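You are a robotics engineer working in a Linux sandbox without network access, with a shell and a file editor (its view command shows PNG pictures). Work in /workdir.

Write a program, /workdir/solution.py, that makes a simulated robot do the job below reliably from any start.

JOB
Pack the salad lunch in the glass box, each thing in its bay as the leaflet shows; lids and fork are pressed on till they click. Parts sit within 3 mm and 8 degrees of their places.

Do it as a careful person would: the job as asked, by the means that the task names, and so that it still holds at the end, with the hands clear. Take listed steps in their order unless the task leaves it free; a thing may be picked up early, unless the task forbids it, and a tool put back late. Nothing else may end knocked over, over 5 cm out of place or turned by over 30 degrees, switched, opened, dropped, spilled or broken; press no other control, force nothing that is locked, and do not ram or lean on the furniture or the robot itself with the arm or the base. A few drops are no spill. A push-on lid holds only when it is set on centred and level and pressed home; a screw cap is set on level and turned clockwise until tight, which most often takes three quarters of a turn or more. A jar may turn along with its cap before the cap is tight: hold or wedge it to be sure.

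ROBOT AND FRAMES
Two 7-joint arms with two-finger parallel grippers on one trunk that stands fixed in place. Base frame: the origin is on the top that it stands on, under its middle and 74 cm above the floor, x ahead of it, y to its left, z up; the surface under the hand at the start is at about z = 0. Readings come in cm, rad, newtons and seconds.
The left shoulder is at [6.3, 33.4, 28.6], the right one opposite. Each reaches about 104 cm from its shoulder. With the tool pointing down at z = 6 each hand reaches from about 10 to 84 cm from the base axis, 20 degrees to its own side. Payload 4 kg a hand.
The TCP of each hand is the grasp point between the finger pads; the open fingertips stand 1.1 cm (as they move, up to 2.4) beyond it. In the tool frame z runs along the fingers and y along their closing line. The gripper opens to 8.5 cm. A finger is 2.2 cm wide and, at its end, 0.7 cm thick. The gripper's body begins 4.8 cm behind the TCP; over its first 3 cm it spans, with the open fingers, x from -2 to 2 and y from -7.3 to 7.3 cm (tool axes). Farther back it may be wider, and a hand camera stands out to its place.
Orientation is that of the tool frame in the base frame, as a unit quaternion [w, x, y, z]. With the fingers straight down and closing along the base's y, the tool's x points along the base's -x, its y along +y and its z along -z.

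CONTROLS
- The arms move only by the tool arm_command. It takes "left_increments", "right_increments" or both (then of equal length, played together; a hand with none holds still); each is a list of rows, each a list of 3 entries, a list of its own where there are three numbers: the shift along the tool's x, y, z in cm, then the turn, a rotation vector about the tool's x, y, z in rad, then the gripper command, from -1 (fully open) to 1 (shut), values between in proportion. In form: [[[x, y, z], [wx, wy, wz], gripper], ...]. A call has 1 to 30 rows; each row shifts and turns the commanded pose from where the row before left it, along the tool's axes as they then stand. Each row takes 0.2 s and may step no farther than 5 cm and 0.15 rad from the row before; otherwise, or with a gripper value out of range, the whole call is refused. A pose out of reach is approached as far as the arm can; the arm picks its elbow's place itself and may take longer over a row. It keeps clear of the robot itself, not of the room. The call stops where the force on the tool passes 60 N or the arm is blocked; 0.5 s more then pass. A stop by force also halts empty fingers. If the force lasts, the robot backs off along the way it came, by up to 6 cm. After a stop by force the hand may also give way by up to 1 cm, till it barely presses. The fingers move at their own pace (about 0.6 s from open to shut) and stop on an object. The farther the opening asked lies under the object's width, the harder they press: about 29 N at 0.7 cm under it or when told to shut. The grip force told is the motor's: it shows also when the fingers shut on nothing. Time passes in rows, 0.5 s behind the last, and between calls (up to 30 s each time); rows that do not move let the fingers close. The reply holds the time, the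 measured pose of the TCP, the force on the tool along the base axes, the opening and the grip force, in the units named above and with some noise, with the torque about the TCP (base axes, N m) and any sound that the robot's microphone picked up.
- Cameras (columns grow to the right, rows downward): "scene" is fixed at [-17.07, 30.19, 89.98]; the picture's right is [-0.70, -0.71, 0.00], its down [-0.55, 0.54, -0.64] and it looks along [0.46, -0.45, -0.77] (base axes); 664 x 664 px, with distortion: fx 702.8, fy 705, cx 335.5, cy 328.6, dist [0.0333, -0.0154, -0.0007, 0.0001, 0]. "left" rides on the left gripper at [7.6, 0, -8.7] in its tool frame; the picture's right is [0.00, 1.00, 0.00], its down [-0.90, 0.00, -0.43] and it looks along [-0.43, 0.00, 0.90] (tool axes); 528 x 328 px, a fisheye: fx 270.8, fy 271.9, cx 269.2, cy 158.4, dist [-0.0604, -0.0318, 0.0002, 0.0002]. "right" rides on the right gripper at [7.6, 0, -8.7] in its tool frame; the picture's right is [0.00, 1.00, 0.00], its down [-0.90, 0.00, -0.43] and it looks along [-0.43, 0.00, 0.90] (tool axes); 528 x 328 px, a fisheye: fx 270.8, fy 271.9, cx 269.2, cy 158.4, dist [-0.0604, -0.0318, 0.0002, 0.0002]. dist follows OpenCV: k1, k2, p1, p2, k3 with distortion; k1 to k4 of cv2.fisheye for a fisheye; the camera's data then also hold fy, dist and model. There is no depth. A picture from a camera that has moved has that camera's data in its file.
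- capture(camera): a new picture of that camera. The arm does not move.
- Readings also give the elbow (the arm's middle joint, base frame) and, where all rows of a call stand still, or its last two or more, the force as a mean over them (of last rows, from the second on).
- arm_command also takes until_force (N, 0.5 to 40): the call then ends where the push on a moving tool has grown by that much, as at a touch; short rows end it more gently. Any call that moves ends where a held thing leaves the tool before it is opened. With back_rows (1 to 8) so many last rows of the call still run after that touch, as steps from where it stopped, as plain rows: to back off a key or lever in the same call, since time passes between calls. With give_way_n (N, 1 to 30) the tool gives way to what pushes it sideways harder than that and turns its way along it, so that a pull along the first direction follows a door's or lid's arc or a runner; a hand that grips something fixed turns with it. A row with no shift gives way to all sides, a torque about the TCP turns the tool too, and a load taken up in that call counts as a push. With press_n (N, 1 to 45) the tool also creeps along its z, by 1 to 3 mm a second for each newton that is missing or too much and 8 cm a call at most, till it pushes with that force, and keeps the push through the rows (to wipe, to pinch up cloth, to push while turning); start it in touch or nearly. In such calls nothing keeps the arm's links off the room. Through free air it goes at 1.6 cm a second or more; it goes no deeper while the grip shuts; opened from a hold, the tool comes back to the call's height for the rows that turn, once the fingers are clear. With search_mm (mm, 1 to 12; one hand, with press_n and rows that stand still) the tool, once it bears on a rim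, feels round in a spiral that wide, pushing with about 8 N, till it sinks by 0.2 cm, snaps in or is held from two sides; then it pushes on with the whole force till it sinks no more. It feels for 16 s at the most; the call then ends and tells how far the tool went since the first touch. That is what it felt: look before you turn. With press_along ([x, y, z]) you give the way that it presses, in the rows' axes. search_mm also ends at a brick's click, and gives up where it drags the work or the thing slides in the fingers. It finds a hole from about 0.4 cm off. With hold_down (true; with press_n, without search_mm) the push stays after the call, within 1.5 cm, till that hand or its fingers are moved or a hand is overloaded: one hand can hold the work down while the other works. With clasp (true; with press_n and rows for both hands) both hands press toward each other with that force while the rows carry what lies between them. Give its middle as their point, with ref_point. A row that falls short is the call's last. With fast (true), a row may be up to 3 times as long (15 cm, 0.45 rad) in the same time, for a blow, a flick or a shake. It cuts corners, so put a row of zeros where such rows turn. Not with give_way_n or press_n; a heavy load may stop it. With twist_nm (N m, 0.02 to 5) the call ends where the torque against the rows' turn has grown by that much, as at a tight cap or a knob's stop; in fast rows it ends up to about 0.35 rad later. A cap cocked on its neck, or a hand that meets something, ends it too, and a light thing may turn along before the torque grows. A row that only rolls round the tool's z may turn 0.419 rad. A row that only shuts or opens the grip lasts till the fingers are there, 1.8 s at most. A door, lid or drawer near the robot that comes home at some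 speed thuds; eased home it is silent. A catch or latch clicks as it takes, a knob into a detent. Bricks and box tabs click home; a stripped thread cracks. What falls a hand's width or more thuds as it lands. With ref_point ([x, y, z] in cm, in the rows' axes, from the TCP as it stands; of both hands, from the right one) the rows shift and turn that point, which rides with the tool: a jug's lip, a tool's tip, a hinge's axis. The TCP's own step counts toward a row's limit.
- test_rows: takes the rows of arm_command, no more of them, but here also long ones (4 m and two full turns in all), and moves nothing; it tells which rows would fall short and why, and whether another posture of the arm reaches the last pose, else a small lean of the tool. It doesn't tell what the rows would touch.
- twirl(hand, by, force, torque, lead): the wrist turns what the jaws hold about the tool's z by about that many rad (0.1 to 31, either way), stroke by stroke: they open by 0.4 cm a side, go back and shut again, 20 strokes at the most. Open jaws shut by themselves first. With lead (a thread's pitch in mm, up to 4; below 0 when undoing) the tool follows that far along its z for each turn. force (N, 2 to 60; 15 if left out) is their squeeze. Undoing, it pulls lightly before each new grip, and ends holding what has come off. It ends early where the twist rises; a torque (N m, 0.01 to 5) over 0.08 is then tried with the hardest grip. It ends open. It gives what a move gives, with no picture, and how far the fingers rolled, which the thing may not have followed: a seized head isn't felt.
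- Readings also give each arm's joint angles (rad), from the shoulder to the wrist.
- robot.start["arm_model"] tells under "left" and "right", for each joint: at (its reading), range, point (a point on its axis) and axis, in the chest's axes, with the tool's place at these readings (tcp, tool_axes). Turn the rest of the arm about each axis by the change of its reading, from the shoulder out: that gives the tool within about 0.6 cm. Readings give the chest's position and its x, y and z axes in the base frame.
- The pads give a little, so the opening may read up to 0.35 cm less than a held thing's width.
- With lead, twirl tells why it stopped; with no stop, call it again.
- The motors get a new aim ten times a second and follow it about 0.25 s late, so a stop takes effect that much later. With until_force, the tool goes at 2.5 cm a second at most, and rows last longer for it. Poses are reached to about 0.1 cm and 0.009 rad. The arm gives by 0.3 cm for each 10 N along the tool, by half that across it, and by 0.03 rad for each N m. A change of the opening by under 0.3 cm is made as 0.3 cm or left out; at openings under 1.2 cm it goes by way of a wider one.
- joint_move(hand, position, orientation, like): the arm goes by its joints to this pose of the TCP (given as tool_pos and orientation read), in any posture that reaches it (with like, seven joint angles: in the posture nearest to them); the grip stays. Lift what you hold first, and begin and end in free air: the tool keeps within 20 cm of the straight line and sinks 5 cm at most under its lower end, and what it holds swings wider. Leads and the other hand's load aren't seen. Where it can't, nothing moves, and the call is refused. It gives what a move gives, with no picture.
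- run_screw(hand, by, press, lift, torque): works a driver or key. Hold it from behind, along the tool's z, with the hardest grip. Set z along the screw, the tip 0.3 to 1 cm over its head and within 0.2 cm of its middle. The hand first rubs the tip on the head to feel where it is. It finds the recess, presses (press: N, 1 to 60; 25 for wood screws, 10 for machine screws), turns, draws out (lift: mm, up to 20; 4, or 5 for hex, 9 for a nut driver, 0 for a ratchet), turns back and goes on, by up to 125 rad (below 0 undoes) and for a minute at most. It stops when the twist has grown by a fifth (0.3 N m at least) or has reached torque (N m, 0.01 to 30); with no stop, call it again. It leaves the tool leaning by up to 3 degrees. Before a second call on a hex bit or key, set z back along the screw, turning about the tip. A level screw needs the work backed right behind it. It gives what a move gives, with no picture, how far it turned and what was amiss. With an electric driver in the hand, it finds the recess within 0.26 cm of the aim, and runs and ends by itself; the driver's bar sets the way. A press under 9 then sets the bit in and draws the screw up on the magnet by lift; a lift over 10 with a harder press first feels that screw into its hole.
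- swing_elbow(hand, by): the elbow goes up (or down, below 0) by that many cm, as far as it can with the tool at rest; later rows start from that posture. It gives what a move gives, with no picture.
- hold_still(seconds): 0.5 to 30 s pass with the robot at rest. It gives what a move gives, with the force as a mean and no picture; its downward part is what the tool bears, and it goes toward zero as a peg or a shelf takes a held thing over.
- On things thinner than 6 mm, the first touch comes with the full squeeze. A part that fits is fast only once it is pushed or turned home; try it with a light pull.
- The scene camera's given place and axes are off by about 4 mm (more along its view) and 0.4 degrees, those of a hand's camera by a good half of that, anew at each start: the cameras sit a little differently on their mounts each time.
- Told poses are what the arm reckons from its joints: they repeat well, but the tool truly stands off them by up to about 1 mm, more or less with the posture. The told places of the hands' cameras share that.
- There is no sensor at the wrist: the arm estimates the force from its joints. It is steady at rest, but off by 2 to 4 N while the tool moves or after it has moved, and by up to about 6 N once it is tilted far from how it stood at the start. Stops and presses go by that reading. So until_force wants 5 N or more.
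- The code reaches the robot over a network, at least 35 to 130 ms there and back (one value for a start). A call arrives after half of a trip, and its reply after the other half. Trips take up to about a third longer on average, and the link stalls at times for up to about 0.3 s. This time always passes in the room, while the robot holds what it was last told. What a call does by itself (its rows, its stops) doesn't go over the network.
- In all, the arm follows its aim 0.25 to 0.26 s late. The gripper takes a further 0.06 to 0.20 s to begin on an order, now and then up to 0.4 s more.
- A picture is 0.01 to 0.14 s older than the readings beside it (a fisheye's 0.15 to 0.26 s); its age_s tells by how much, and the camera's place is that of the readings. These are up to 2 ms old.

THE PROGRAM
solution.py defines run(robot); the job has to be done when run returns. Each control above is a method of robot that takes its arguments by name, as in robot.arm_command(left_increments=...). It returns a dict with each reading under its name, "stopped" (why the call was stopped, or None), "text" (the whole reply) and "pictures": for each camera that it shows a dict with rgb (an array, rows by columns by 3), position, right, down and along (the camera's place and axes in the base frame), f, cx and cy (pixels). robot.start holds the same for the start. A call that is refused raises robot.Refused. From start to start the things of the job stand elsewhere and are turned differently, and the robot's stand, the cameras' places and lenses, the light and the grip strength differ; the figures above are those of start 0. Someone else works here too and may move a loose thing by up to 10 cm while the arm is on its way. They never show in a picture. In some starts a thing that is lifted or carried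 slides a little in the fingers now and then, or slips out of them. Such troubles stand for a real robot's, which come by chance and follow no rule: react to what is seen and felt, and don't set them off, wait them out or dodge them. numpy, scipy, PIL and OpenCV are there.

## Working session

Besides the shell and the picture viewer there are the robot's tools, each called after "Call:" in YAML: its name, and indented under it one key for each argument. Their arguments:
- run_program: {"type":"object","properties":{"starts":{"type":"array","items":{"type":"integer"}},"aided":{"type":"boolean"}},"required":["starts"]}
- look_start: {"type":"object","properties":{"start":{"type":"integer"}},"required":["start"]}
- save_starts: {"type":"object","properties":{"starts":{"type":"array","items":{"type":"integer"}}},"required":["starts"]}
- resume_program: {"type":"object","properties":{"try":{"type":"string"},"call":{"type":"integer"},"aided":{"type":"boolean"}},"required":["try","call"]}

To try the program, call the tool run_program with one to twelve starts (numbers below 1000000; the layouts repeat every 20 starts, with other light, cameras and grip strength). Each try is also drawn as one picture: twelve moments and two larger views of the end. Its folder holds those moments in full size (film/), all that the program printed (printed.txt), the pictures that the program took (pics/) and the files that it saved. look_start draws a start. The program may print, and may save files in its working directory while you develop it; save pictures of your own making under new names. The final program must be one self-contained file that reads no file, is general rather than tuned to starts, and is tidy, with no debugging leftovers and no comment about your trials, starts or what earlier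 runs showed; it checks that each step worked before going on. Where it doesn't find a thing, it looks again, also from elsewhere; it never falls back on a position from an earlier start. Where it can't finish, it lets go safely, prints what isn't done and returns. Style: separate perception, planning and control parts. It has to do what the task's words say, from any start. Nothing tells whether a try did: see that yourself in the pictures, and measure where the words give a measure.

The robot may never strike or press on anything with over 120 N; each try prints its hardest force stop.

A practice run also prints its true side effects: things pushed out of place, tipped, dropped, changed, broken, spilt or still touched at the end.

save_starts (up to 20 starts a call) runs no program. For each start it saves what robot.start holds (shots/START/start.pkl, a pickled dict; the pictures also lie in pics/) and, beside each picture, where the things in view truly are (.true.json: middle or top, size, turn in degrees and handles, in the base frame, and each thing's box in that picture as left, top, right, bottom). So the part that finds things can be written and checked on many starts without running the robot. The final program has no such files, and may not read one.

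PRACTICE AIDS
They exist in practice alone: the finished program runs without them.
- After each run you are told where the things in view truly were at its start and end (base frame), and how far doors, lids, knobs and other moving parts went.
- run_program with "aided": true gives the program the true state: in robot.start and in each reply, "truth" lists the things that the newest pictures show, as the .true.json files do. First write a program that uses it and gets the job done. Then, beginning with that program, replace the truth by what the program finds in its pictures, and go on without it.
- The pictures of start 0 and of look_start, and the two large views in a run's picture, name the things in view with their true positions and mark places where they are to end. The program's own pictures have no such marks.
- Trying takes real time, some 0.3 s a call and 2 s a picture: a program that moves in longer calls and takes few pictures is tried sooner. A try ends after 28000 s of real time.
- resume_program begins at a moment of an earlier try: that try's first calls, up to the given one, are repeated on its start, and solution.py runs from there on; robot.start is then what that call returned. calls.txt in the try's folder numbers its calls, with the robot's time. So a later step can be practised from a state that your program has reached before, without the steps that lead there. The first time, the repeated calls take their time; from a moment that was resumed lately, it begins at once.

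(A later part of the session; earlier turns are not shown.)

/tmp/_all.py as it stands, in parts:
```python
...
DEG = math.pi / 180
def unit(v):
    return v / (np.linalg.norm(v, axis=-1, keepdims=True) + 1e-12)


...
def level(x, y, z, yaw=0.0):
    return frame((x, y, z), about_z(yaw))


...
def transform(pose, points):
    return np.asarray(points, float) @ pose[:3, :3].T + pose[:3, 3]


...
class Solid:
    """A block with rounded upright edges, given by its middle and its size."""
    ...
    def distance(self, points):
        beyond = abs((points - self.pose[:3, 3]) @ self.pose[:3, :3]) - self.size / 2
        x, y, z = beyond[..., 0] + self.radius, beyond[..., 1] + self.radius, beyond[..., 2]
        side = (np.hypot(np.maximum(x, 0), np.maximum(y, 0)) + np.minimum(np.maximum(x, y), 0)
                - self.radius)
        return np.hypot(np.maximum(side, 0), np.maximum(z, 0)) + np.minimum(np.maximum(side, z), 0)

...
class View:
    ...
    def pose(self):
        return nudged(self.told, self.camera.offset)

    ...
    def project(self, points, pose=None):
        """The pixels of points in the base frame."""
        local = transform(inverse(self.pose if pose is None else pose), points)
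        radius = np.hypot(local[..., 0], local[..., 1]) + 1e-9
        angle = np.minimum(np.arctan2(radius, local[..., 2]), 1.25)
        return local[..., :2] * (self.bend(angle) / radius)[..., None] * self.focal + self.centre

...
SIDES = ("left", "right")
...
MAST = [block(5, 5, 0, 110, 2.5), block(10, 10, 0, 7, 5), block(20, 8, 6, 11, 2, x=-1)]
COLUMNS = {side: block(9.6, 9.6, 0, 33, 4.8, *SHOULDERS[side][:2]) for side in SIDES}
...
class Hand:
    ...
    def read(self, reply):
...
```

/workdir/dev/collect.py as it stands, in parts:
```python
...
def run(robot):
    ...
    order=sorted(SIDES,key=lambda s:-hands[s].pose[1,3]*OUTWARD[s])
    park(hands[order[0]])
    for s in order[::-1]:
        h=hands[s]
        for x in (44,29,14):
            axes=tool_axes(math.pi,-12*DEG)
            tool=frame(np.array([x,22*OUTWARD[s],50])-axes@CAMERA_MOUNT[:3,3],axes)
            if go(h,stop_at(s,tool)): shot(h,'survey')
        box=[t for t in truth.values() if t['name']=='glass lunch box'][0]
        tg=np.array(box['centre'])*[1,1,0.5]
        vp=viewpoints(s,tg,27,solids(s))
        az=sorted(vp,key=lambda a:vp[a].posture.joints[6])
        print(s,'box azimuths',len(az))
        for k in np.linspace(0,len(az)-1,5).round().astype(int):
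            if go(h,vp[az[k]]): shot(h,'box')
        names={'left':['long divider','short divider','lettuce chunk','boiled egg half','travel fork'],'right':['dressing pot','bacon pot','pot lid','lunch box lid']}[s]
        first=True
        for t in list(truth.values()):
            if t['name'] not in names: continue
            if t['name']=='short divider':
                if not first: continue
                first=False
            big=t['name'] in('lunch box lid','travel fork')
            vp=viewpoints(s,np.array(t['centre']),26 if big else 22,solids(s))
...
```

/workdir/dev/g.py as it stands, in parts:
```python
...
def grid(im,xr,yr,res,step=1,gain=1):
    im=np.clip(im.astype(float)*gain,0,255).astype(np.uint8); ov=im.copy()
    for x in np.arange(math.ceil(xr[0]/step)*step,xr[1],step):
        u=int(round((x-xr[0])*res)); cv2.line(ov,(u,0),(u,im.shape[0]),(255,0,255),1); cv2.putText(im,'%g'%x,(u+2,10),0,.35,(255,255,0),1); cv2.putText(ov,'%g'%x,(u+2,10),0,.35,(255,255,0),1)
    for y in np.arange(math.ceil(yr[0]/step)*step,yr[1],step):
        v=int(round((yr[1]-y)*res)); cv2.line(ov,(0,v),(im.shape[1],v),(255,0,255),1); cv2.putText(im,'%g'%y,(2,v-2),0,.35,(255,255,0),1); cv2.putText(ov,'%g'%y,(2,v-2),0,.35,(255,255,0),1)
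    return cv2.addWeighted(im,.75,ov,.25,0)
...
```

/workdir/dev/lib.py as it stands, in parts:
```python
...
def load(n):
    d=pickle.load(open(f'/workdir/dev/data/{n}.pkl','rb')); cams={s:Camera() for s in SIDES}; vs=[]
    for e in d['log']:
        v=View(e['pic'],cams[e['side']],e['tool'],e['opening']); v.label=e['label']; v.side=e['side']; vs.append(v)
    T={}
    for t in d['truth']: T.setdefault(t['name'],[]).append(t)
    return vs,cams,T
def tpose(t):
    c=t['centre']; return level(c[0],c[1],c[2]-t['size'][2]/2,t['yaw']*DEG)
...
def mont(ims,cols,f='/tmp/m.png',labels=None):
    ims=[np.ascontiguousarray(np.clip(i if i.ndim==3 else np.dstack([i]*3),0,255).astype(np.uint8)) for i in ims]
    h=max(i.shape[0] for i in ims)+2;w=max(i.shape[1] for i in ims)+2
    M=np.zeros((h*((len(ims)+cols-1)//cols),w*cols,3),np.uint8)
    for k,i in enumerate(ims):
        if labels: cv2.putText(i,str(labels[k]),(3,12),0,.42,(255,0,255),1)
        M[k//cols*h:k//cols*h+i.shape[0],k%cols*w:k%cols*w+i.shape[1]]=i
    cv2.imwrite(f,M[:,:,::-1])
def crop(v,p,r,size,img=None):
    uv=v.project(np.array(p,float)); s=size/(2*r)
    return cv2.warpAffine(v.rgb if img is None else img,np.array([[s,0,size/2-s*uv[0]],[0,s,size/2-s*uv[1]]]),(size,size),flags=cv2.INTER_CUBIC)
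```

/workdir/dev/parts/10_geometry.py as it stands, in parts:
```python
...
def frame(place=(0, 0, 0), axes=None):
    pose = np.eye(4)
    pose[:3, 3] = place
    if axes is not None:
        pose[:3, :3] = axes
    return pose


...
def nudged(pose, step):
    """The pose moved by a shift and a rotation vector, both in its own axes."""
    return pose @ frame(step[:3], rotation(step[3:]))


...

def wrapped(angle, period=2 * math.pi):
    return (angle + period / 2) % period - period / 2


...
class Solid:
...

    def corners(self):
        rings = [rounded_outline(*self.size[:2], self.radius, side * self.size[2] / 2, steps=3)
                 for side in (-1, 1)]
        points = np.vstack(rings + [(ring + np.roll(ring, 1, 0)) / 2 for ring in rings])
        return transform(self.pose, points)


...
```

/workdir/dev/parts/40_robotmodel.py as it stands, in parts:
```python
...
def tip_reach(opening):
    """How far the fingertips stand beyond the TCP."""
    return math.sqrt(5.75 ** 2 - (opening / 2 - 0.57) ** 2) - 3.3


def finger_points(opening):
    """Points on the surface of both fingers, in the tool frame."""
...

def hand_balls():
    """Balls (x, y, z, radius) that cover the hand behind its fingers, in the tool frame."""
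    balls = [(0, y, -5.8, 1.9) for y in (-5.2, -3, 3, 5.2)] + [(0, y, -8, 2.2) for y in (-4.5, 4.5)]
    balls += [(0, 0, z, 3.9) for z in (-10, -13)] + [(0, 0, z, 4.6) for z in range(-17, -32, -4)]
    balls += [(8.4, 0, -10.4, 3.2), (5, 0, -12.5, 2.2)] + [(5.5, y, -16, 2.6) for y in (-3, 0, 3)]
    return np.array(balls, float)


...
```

View /tmp/m.png

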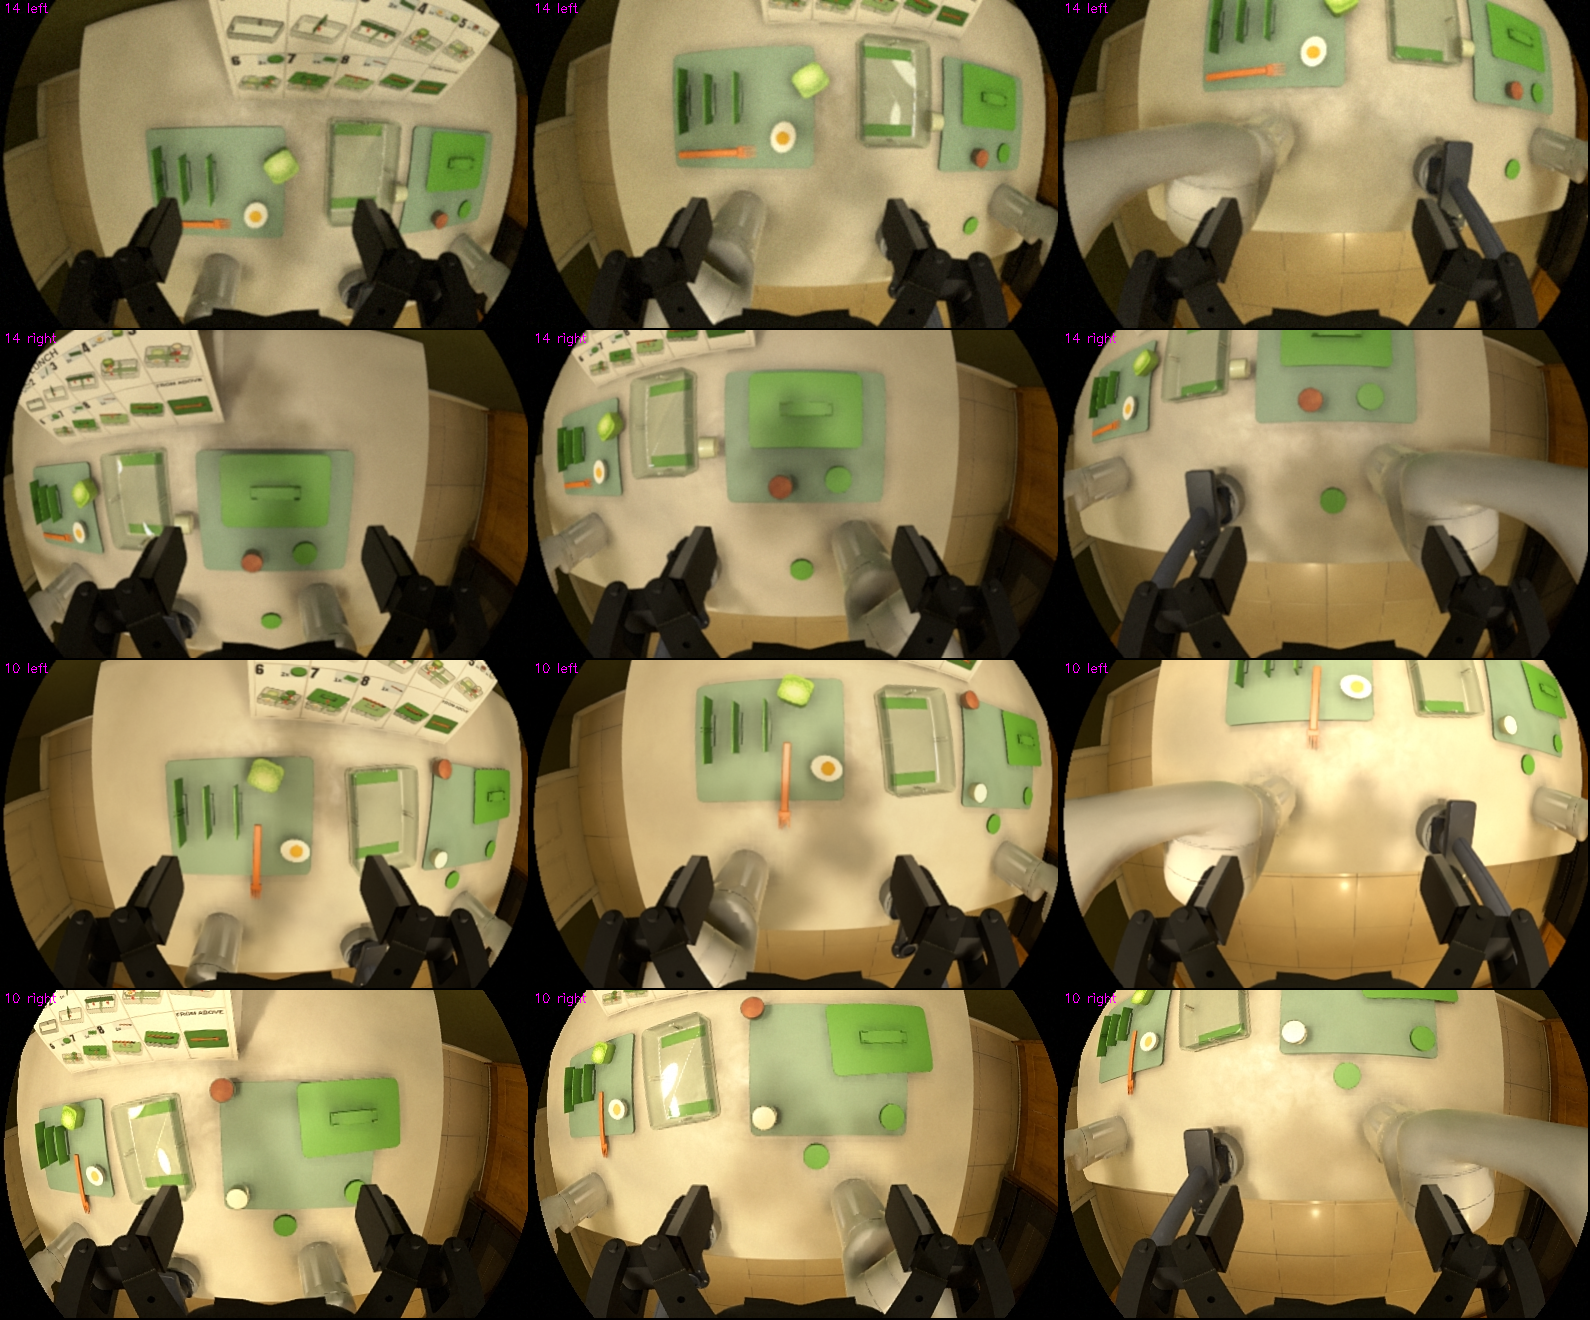

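```bash
cd /workdir/dev && cat > t1.py <<'EOF'
from lib import *
ims=[];L=[]
for name in ('dressing pot','boiled egg half'):
  for n in range(20):
    vs,cams,T=load(n)
    for v in vs:
        if v.label==name: ims.append(crop(v,T[name][0]['centre'],55,165)); L.append(f"{n} t{T[name][0]['tilt']}")
mont(ims,10,labels=L)
EOF
python3 t1.py
```

```text
(no output)
```

View /tmp/m.png

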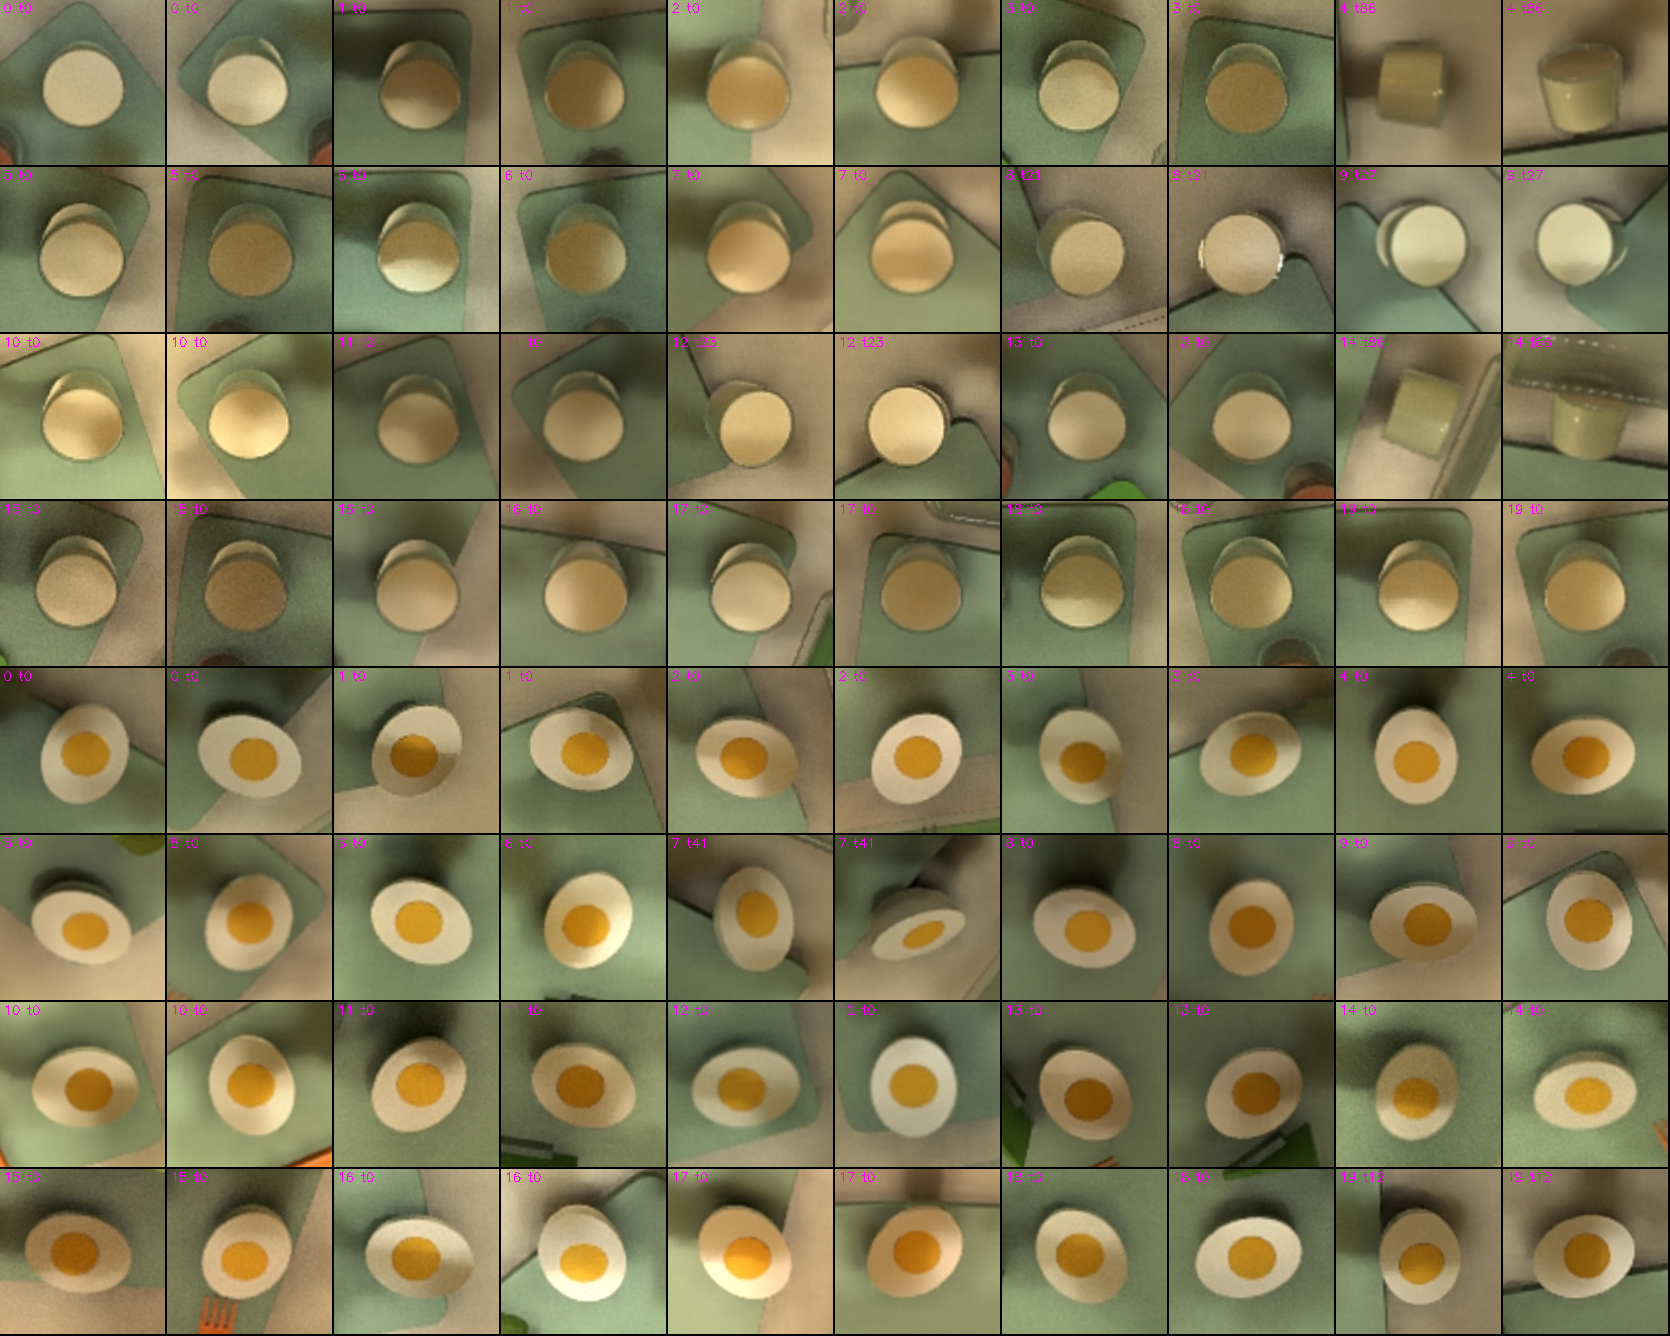

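```bash
cd /workdir/dev && cat > t2.py <<'EOF'
from lib import *
import matplotlib; matplotlib.use('Agg'); import matplotlib.pyplot as plt
rng=np.random.default_rng(0)
def disc(r,z,x=0,n=12,r0=0):
    a=rng.uniform(0,6.28,n); q=np.sqrt(rng.uniform(r0**2,r*r,n)); return np.c_[x+q*np.cos(a),q*np.sin(a),np.full(n,z)]
def rc(x0,x1,y0,y1,z,n=12): return np.c_[rng.uniform(x0,x1,n),rng.uniform(y0,y1,n),np.full(n,z)]
SP={'strip':('glass lunch box',lambda:np.vstack([rc(7.2,8.1,-3.5,3.5,.1,6),rc(-8.1,-7.2,-3.5,3.5,.1,6)])),'floor':('glass lunch box',lambda:rc(-5,5,-3.5,3.5,.1)),
 'lid':('lunch box lid',lambda:rc(-9,9,2.5,6,1)),'potlid':('pot lid',lambda:disc(1.7,1.1)),'lettuce':('lettuce chunk',lambda:disc(1.8,3.8)),'yolk':('boiled egg half',lambda:disc(.5,2.2,-.2)),
 'white':('boiled egg half',lambda:rc(1.7,2.1,-.4,.4,2.2)),'dressing':('dressing pot',lambda:disc(1.3,3.3)),'bacon':('bacon pot',lambda:disc(1.3,3.3)),'fork':('travel fork',lambda:rc(-6,3,-.1,.1,.7)),
 'divider':('long divider',lambda:np.c_[rng.uniform(-5,5,12),np.zeros(12),rng.uniform(2.5,3.8,12)])}
S={k:[] for k in list(SP)+['table','board']}
for n in range(20):
    vs,cams,T=load(n)
    sol=[Solid(level(*t['centre'],t['yaw']*DEG),np.array(t['size'])+[0,0,0]) for k in T for t in T[k] if k not in('prep board',)]+MAST+list(COLUMNS.values())
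    boards=[Solid(level(*t['centre'],t['yaw']*DEG),np.array(t['size'])*[1,1,9]) for t in T['prep board']]
    G=rc(8,50,-55,55,0,1500); far=np.min([s.distance(G+[0,0,1]) for s in sol],0)>6; bd=np.min([s.distance(G) for s in boards],0)
    tab=G[far&(bd>2.5)]; brd=G[far&(bd<-2)]+[0,0,1.2]
    def samp(v,P):
        uv=v.project(P); ok=(uv[:,1]>3)&(uv[:,1]<190)&(abs(uv[:,0]-264)<190)&((P-v.pose[:3,3])@v.pose[:3,2]>5)
        uv=uv[ok].round().astype(int); return v.sm[uv[:,1],uv[:,0]]
    ref={}
    for v in vs: v.sm=np.log(cv2.GaussianBlur(v.rgb.astype(np.float32),(0,0),1)+5)
    for s in SIDES:
        a=np.vstack([samp(v,tab) for v in vs if v.side==s and v.label=='survey']); ref[s]=np.median(a,0)
        if n in(0,7,10,12): print(n,s,np.exp(ref[s]),[tuple(np.round([np.median(a[:,1]-a[:,0]),np.median(a[:,1]-a[:,2]),np.median(a[:,1])],2).tolist()) for a in [samp(v,tab) for v in vs if v.side==s and v.label in('survey','box')] if len(a)])
    for v in vs:
        if v.label in('start','leaflet'): continue
        S['table'].append(samp(v,tab[rng.integers(0,len(tab),40)])-ref[v.side]); 
        if len(brd): S['board'].append(samp(v,brd[rng.integers(0,len(brd),30)])-ref[v.side])
        for k,(name,f) in SP.items():
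            for t in T[name]:
                if t['tilt']>8: continue
                P=transform(tpose(t),f()); d=P.mean(0)-v.pose[:3,3]
                if k=='divider' and abs(unit(d)@tpose(t)[:3,1])<.2: continue
                if np.hypot(*d[:2])>.8*abs(d[2]): continue
                if v.label in('survey',name,'box' if name=='glass lunch box' else name): S[k].append(samp(v,P)-ref[v.side])
S={k:np.vstack(a) for k,a in S.items()}; pickle.dump(S,open('/tmp/S.pkl','wb'))
fig,ax=plt.subplots(1,2,figsize=(18,10))
col=dict(table='gray',board='c',strip='lime',floor='k',lid='g',potlid='g',divider='darkgreen',lettuce='y',yolk='orange',white='b',dressing='m',bacon='brown',fork='r')
for k in col:
    a=S[k][rng.permutation(len(S[k]))[:900]]; ax[0].scatter(a[:,1]-a[:,0],a[:,1]-a[:,2],s=3,c=col[k],label=k); ax[1].scatter(a[:,1]-a[:,0],a[:,1],s=3,c=col[k])
ax[0].legend(markerscale=4); ax[0].grid(); ax[1].grid(); plt.tight_layout(); plt.savefig('/tmp/m.png',dpi=90)
EOF
python3 t2.py
```

```text
Traceback (most recent call last):
  File "/workdir/dev/t2.py", line 2, in <module>
    import matplotlib; matplotlib.use('Agg'); import matplotlib.pyplot as plt
    ^^^^^^^^^^^^^^^^^
ModuleNotFoundError: No module named 'matplotlib'
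```

View /tmp/m.png

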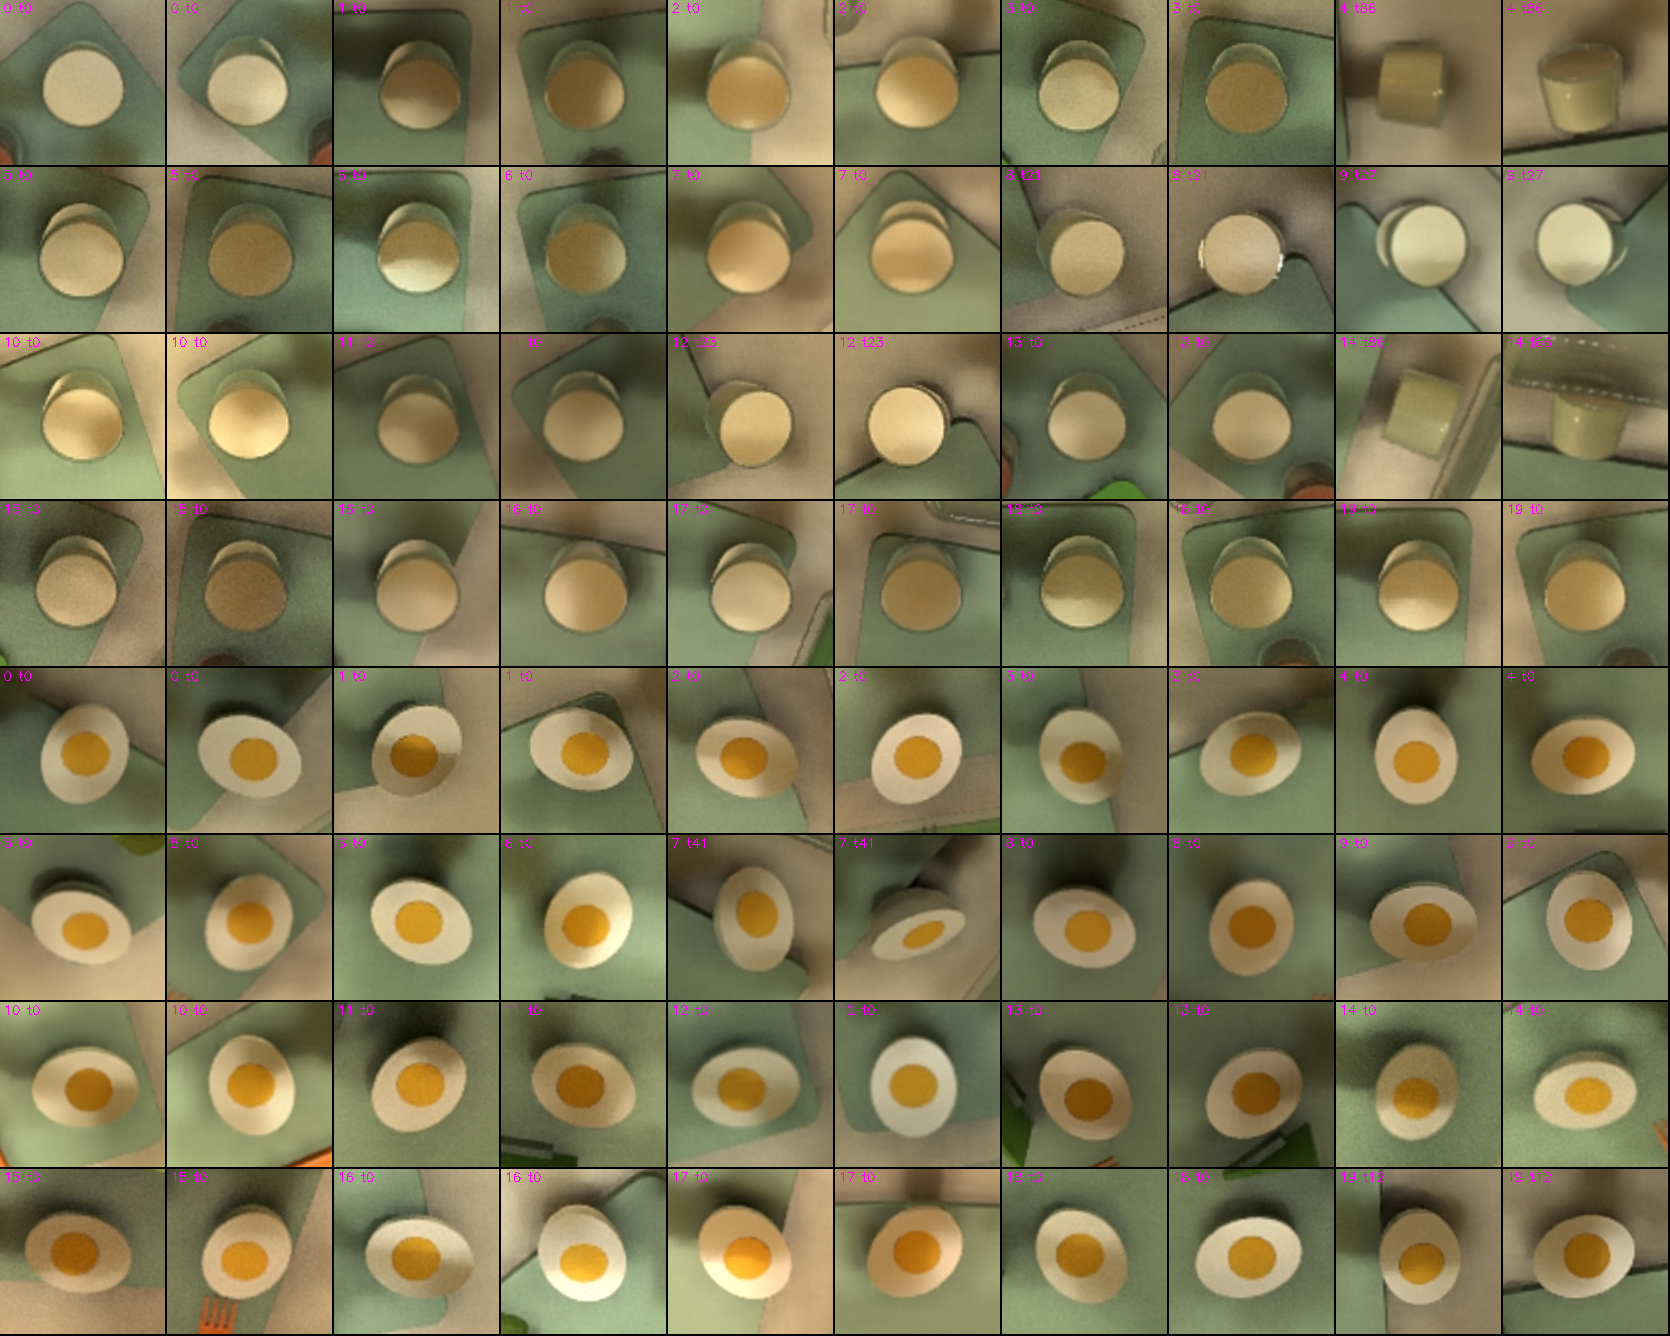

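```bash
cd /workdir/dev && python3 - <<'EOF'
s=open('t2.py').read()
s=s.replace("import matplotlib; matplotlib.use('Agg'); import matplotlib.pyplot as plt\n","")
s=s[:s.index("fig,ax=")]+'''
col=dict(table=(128,128,128),board=(0,200,200),strip=(0,255,0),floor=(0,0,0),lid=(0,130,0),potlid=(0,130,0),divider=(0,70,40),lettuce=(190,190,0),yolk=(255,160,0),white=(0,0,255),dressing=(255,0,255),bacon=(130,60,20),fork=(255,0,0))
im=np.full((900,1000,3),255,np.uint8); px=lambda u,v:(int(550+u*450),int(780-v*330))
for u in np.arange(-1.2,1.01,.2): cv2.line(im,px(u,-1),px(u,3),(220,220,220)); cv2.putText(im,'%.1f'%u,(px(u,0)[0],895),0,.4,(0,0,0))
for v in np.arange(-.2,2.4,.2): cv2.line(im,px(-2,v),px(2,v),(220,220,220)); cv2.putText(im,'%.1f'%v,(2,px(0,v)[1]),0,.4,(0,0,0))
for i,k in enumerate(col):
    for a in S[k][rng.permutation(len(S[k]))[:900]]: cv2.circle(im,px(a[1]-a[0],a[1]-a[2]),1,col[k],-1)
    cv2.putText(im,k,(40,20+16*i),0,.5,col[k],2)
mont([im],1)
'''
open('t2.py','w').write(s)
EOF
python3 t2.py
```

```text
0 left [167.298 150.107 109.583] [(-0.10999999940395355, 0.3199999928474426, 4.989999771118164), (-0.10999999940395355, 0.3199999928474426, 5.03000020980835), (-0.09000000357627869, 0.2800000011920929, 5.03000020980835), (-0.10000000149011612, 0.27000001072883606, 5.150000095367432), (-0.12999999523162842, 0.3400000035762787, 4.920000076293945), (-0.09000000357627869, 0.25999999046325684, 5.139999866485596), (-0.10999999940395355, 0.3100000023841858, 5.090000152587891), (-0.09000000357627869, 0.25999999046325684, 5.199999809265137)]
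0 right [170.536 161.297 132.515] [(-0.05999999865889549, 0.20000000298023224, 5.170000076293945), (-0.07000000029802322, 0.20000000298023224, 5.039999961853027), (-0.05999999865889549, 0.1899999976158142, 5.139999866485596), (-0.07999999821186066, 0.2199999988079071, 5.139999866485596), (-0.10000000149011612, 0.27000001072883606, 5.0), (-0.07000000029802322, 0.20000000298023224, 5.179999828338623), (-0.07000000029802322, 0.2199999988079071, 5.159999847412109), (-0.07000000029802322, 0.20000000298023224, 5.110000133514404)]
7 left [153.16  137.156  98.231] [(-0.10999999940395355, 0.33000001311302185, 4.900000095367432), (-0.10999999940395355, 0.33000001311302185, 4.940000057220459), (-0.10999999940395355, 0.28999999165534973, 4.889999866485596), (-0.10000000149011612, 0.25999999046325684, 5.210000038146973), (-0.11999999731779099, 0.33000001311302185, 5.099999904632568), (-0.10000000149011612, 0.25999999046325684, 5.150000095367432), (-0.10999999940395355, 0.28999999165534973, 5.039999961853027), (-0.10000000149011612, 0.25, 5.190000057220459)]
7 right [198.56  172.457 128.363] [(-0.14000000059604645, 0.28999999165534973, 5.130000114440918), (-0.15000000596046448, 0.30000001192092896, 5.119999885559082), (-0.14000000059604645, 0.28999999165534973, 5.210000038146973), (-0.15000000596046448, 0.3100000023841858, 5.050000190734863), (-0.1599999964237213, 0.36000001430511475, 4.920000076293945), (-0.15000000596046448, 0.30000001192092896, 5.110000133514404), (-0.15000000596046448, 0.3100000023841858, 5.170000076293945), (-0.15000000596046448, 0.3100000023841858, 5.170000076293945)]
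10 left [221.185 194.676 141.81 ] [(-0.12999999523162842, 0.33000001311302185, 5.230000019073486), (-0.12999999523162842, 0.33000001311302185, 5.239999771118164), (-0.11999999731779099, 0.30000001192092896, 5.380000114440918), (-0.11999999731779099, 0.3100000023841858, 5.25), (-0.15000000596046448, 0.36000001430511475, 5.010000228881836), (-0.10999999940395355, 0.30000001192092896, 5.360000133514404), (-0.12999999523162842, 0.3199999928474426, 5.199999809265137), (-0.10000000149011612, 0.2800000011920929, 5.429999828338623)]
10 right [225.47  195.455 138.757] [(-0.14000000059604645, 0.3799999952316284, 5.159999847412109), (-0.14000000059604645, 0.3400000035762787, 5.269999980926514), (-0.10000000149011612, 0.30000001192092896, 5.389999866485596), (-0.10999999940395355, 0.33000001311302185, 5.409999847412109), (-0.15000000596046448, 0.36000001430511475, 5.179999828338623), (-0.10999999940395355, 0.3100000023841858, 5.360000133514404), (-0.12999999523162842, 0.3400000035762787, 5.400000095367432), (-0.10000000149011612, 0.30000001192092896, 5.380000114440918)]
12 left [169.547 159.347 123.086] [(-0.05999999865889549, 0.27000001072883606, 5.0), (-0.05999999865889549, 0.25999999046325684, 5.110000133514404), (-0.05000000074505806, 0.23000000417232513, 5.059999942779541), (-0.05000000074505806, 0.2199999988079071, 5.21999979019165), (-0.05000000074505806, 0.2199999988079071, 5.119999885559082), (-0.07000000029802322, 0.25, 5.070000171661377), (-0.05999999865889549, 0.23999999463558197, 5.050000190734863), (-0.05999999865889549, 0.23999999463558197, 5.179999828338623)]
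12 right [147.685 127.087  90.492] [(-0.15000000596046448, 0.33000001311302185, 4.860000133514404), (-0.15000000596046448, 0.3400000035762787, 4.849999904632568), (-0.15000000596046448, 0.3400000035762787, 4.820000171661377), (-0.11999999731779099, 0.25999999046325684, 5.230000019073486), (-0.15000000596046448, 0.3499999940395355, 4.949999809265137), (-0.11999999731779099, 0.25999999046325684, 5.139999866485596), (-0.1599999964237213, 0.3400000035762787, 4.880000114440918), (-0.11999999731779099, 0.27000001072883606, 5.130000114440918)]
```

View /tmp/m.png

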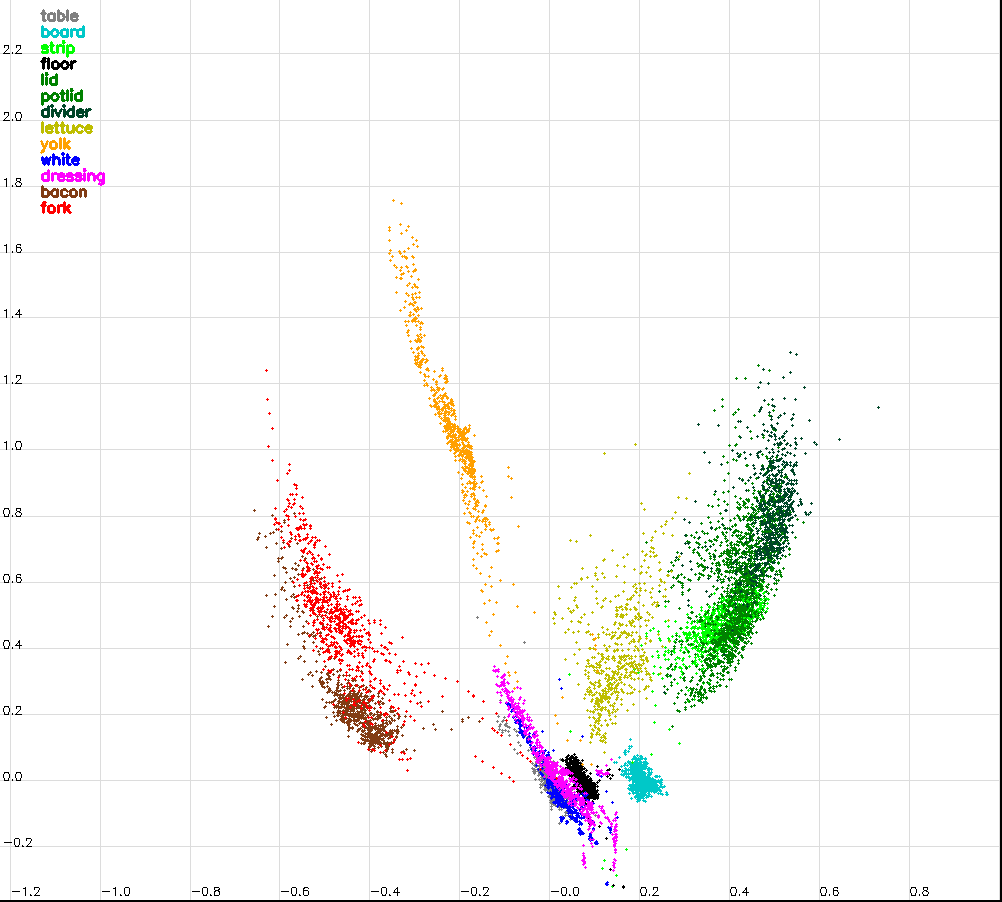

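```bash
cd /workdir/dev && python3 - <<'EOF'
p='parts/10_geometry.py'; s=open(p).read()
s=s.replace('''    def corners(self):
''','''    def hides(self, eye, points, behind=False):
        """Which points it covers as seen from the eye; with behind, also those that it backs."""
        start, ray = (eye - self.pose[:3, 3]) @ self.pose[:3, :3], (points - eye) @ self.pose[:3, :3]
        ray = np.where(abs(ray) < 1e-9, 1e-9, ray)
        middle, half = -start / ray, (self.size / 2 + 0.15) / abs(ray)
        enters, leaves = (middle - half).max(-1), (middle + half).min(-1)
        return (enters < leaves) & (leaves > 0) & (behind | (enters < 0.985))

    def corners(self):
''')
s=s.replace('''def wrapped(''','''def ramp(value, low, high):
    return np.clip((value - low) / (high - low), 0, 1)


def wrapped(''')
open(p,'w').write(s)
EOF
git init -q . 2>/dev/null; git mv -k x y 2>/dev/null; mv parts/40_robotmodel.py parts/12_robotmodel.py
cat > parts/20_views.py <<'EOF'


# =============================================================================================
# Perception: pictures and colours
# =============================================================================================

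# How much a pixel looks like each material. The measures are logarithms of colour ratios, taken
# against the table top: green to red, green to blue, and a hue that shadows leave unchanged.
MATERIALS = {
    "green": lambda gr, gb, hue: ramp(hue, 0.24, 0.48) * ramp(gr, 0.10, 0.22),
    "leaf": lambda gr, gb, hue: ramp(gb + 0.5 * gr, 0.2, 0.65) * ramp(gr, -0.06, 0.04),
    "board": lambda gr, gb, hue: ramp(hue, 0.06, 0.17),
    "yolk": lambda gr, gb, hue: ramp(gb, 0.25, 0.8) * ramp(-gr, -0.02, 0.08) * ramp(hue, -0.08, 0.06),
    "red": lambda gr, gb, hue: ramp(-hue, 0.04, 0.22),
    "pale": lambda gr, gb, hue: ramp(-abs(hue - 0.02), -0.17, -0.08),
}


class Camera:
    """What has been learnt about a hand's camera: how it sits on its mount and what white is."""

    def __init__(self):
        self.offset = np.zeros(6)
        self.white = np.ones(3, np.float32)

    def balance(self, views):
        """Take the bare table top, which fills most of these views, as white."""
        x, y = np.meshgrid(np.arange(4, 50.0), np.arange(-55, 56.0))
        table = np.stack([x, y, 0 * x], -1).reshape(-1, 3)
        colours = np.vstack([view.sample(view.smooth, view.project(table[view.shows(table)])[None])[0]
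                             for view in views]) + DARK_LEVEL
        colours = colours[(colours.max(1) < 250) & (colours.min(1) > 40)]
        ratios = np.log(colours / colours[:, 1:2])
        typical = np.median(ratios, 0)
        for width in (0.12, 0.08, 0.05):
            typical = np.median(ratios[abs(ratios - typical).max(1) < width], 0)
        self.white = np.exp(typical).astype(np.float32)


class View:
    """One picture of a hand's fisheye camera."""

    def __init__(self, picture, camera, tool, opening):
        self.rgb, self.camera, self.tool, self.opening = picture["rgb"], camera, tool, opening
        u, _, vt = np.linalg.svd(np.array([picture[axis] for axis in ("right", "down", "along")]).T)
        self.told = frame(picture["position"], u @ vt)
        self.focal = np.array([picture["f"], picture["fy"]])
        self.centre = np.array([picture["cx"], picture["cy"]])
        self.lens = np.r_[np.asarray(picture["dist"])[3::-1], 1.0]
        self.smooth = cv2.GaussianBlur(self.rgb.astype(np.float32), (0, 0), 0.7)
        self.layers = {}
        self.clear = self.clear_of_hand()

    @property
    def pose(self):
        return nudged(self.told, self.camera.offset)

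    @property
    def eye(self):
        return self.pose[:3, 3]

    def project(self, points):
        """The pixels of points in the base frame."""
        pose = self.pose
        local = (points - pose[:3, 3]) @ pose[:3, :3]
        radius = np.hypot(local[..., 0], local[..., 1]) + 1e-9
        angle = np.minimum(np.arctan2(radius, local[..., 2]), 1.25)
        bent = angle * np.polyval(self.lens, angle ** 2)
        return local[..., :2] * (bent / radius)[..., None] * self.focal + self.centre

    def clear_of_hand(self):
        """The pixels that the lens covers and the gripper leaves free."""
        rows, columns = self.rgb.shape[:2]
        mask = np.zeros((rows, columns), np.uint8)
        cv2.circle(mask, np.rint(self.centre).astype(int), int(0.88 * self.focal[0]), 1, -1)
        mask[:3], mask[-3:] = 0, 0
        for part in gripper_parts(self.opening):
            outline = cv2.convexHull(np.rint(self.project(transform(self.tool, part))).astype(np.int32))
            cv2.fillConvexPoly(mask, outline, 0)
            cv2.polylines(mask, [outline], True, 0, 9)
        return mask

    @staticmethod
    def sample(image, pixels):
        pixels = pixels.astype(np.float32)
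        return cv2.remap(image, pixels[..., 0], pixels[..., 1], cv2.INTER_LINEAR,
                         borderMode=cv2.BORDER_REPLICATE)

    def shows(self, points):
        """Which points fall on clear pixels."""
        pixels = np.rint(self.project(points)).astype(int)
        rows, columns = self.clear.shape
        return self.clear[pixels[..., 1].clip(0, rows - 1), pixels[..., 0].clip(0, columns - 1)] > 0

    def layer(self, material):
        """Per pixel: brightness, two colour differences, and the likeness to a material."""
        if material not in self.layers:
            red, green, blue = cv2.split((self.smooth + DARK_LEVEL) / self.camera.white)
            gr, gb = (cv2.GaussianBlur(np.log(green / other), (0, 0), 0.6) for other in (red, blue))
            likeness = MATERIALS[material](gr, gb, gr + 0.38 * gb)
            self.layers[material] = cv2.merge([(red + 2 * green + blue) / 4, 2 * (green - red),
                                               0.8 * (green - blue), likeness.astype(np.float32)])
        return self.layers[material]
EOF
sed -i 's/^MATERIALS = {/DARK_LEVEL = 5\nMATERIALS = {/' parts/20_views.py
python3 - <<'EOF'
p='parts/20_views.py'; s=open(p).read()
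s=s.replace('''# How much a pixel looks like each material. The measures are logarithms of colour ratios, taken
# against the table top: green to red, green to blue, and a hue that shadows leave unchanged.
DARK_LEVEL = 5
''','''DARK_LEVEL = 5

# How much a pixel looks like each material. The measures are logarithms of colour ratios, taken
# against the table top: green to red, green to blue, and a hue that shadows leave unchanged.
''')
open(p,'w').write(s)
p='parts/12_robotmodel.py'; s=open(p).read()
s=s.replace('''def hand_balls():''','''def gripper_parts(opening):
    """Convex parts of the gripper that its own camera sees, as points in the tool frame."""
    fingers, tip = finger_points(opening), tip_reach(opening)
    parts = [np.array([(x, y, z) for x in (-2, 2) for y in (-3.5, 3.5) for z in (-5.0, -7)])]
    for side in (-1, 1):
        finger = fingers[fingers[:, 1] * side > 0]
        pad, knuckle = finger[finger[:, 2] > tip - 4], finger[finger[:, 2] < tip - 3.5]
        links = [(x, side * y, -6.2) for x in (-2, 2) for y in (0.6, 7.0)]
        parts += [pad, np.vstack([knuckle, links])]
    return parts


def hand_balls():''')
open(p,'w').write(s)
EOF
cat > t3.py <<'EOF'
from lib import *
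ims=[]
for f in ('006_start0/l0_held','006_start0/l_held','008_start0/lid_over','009_start0/fork_held','008_start0/d_held','006_start0/l0_pre'):
    d=pickle.load(open(f'../runs/{f}.pkl','rb')); c=Camera()
    v=View(d['pic'],c,frame(d['p'],d['R']),d['open']); im=np.clip(v.rgb*1.8,0,255).astype(np.uint8)
    e=cv2.Canny(v.clear*255,50,100)>0; im[e]=(255,0,255); ims.append(im)
mont(ims,3)
EOF
python3 t3.py
```

```text
(no output)
```

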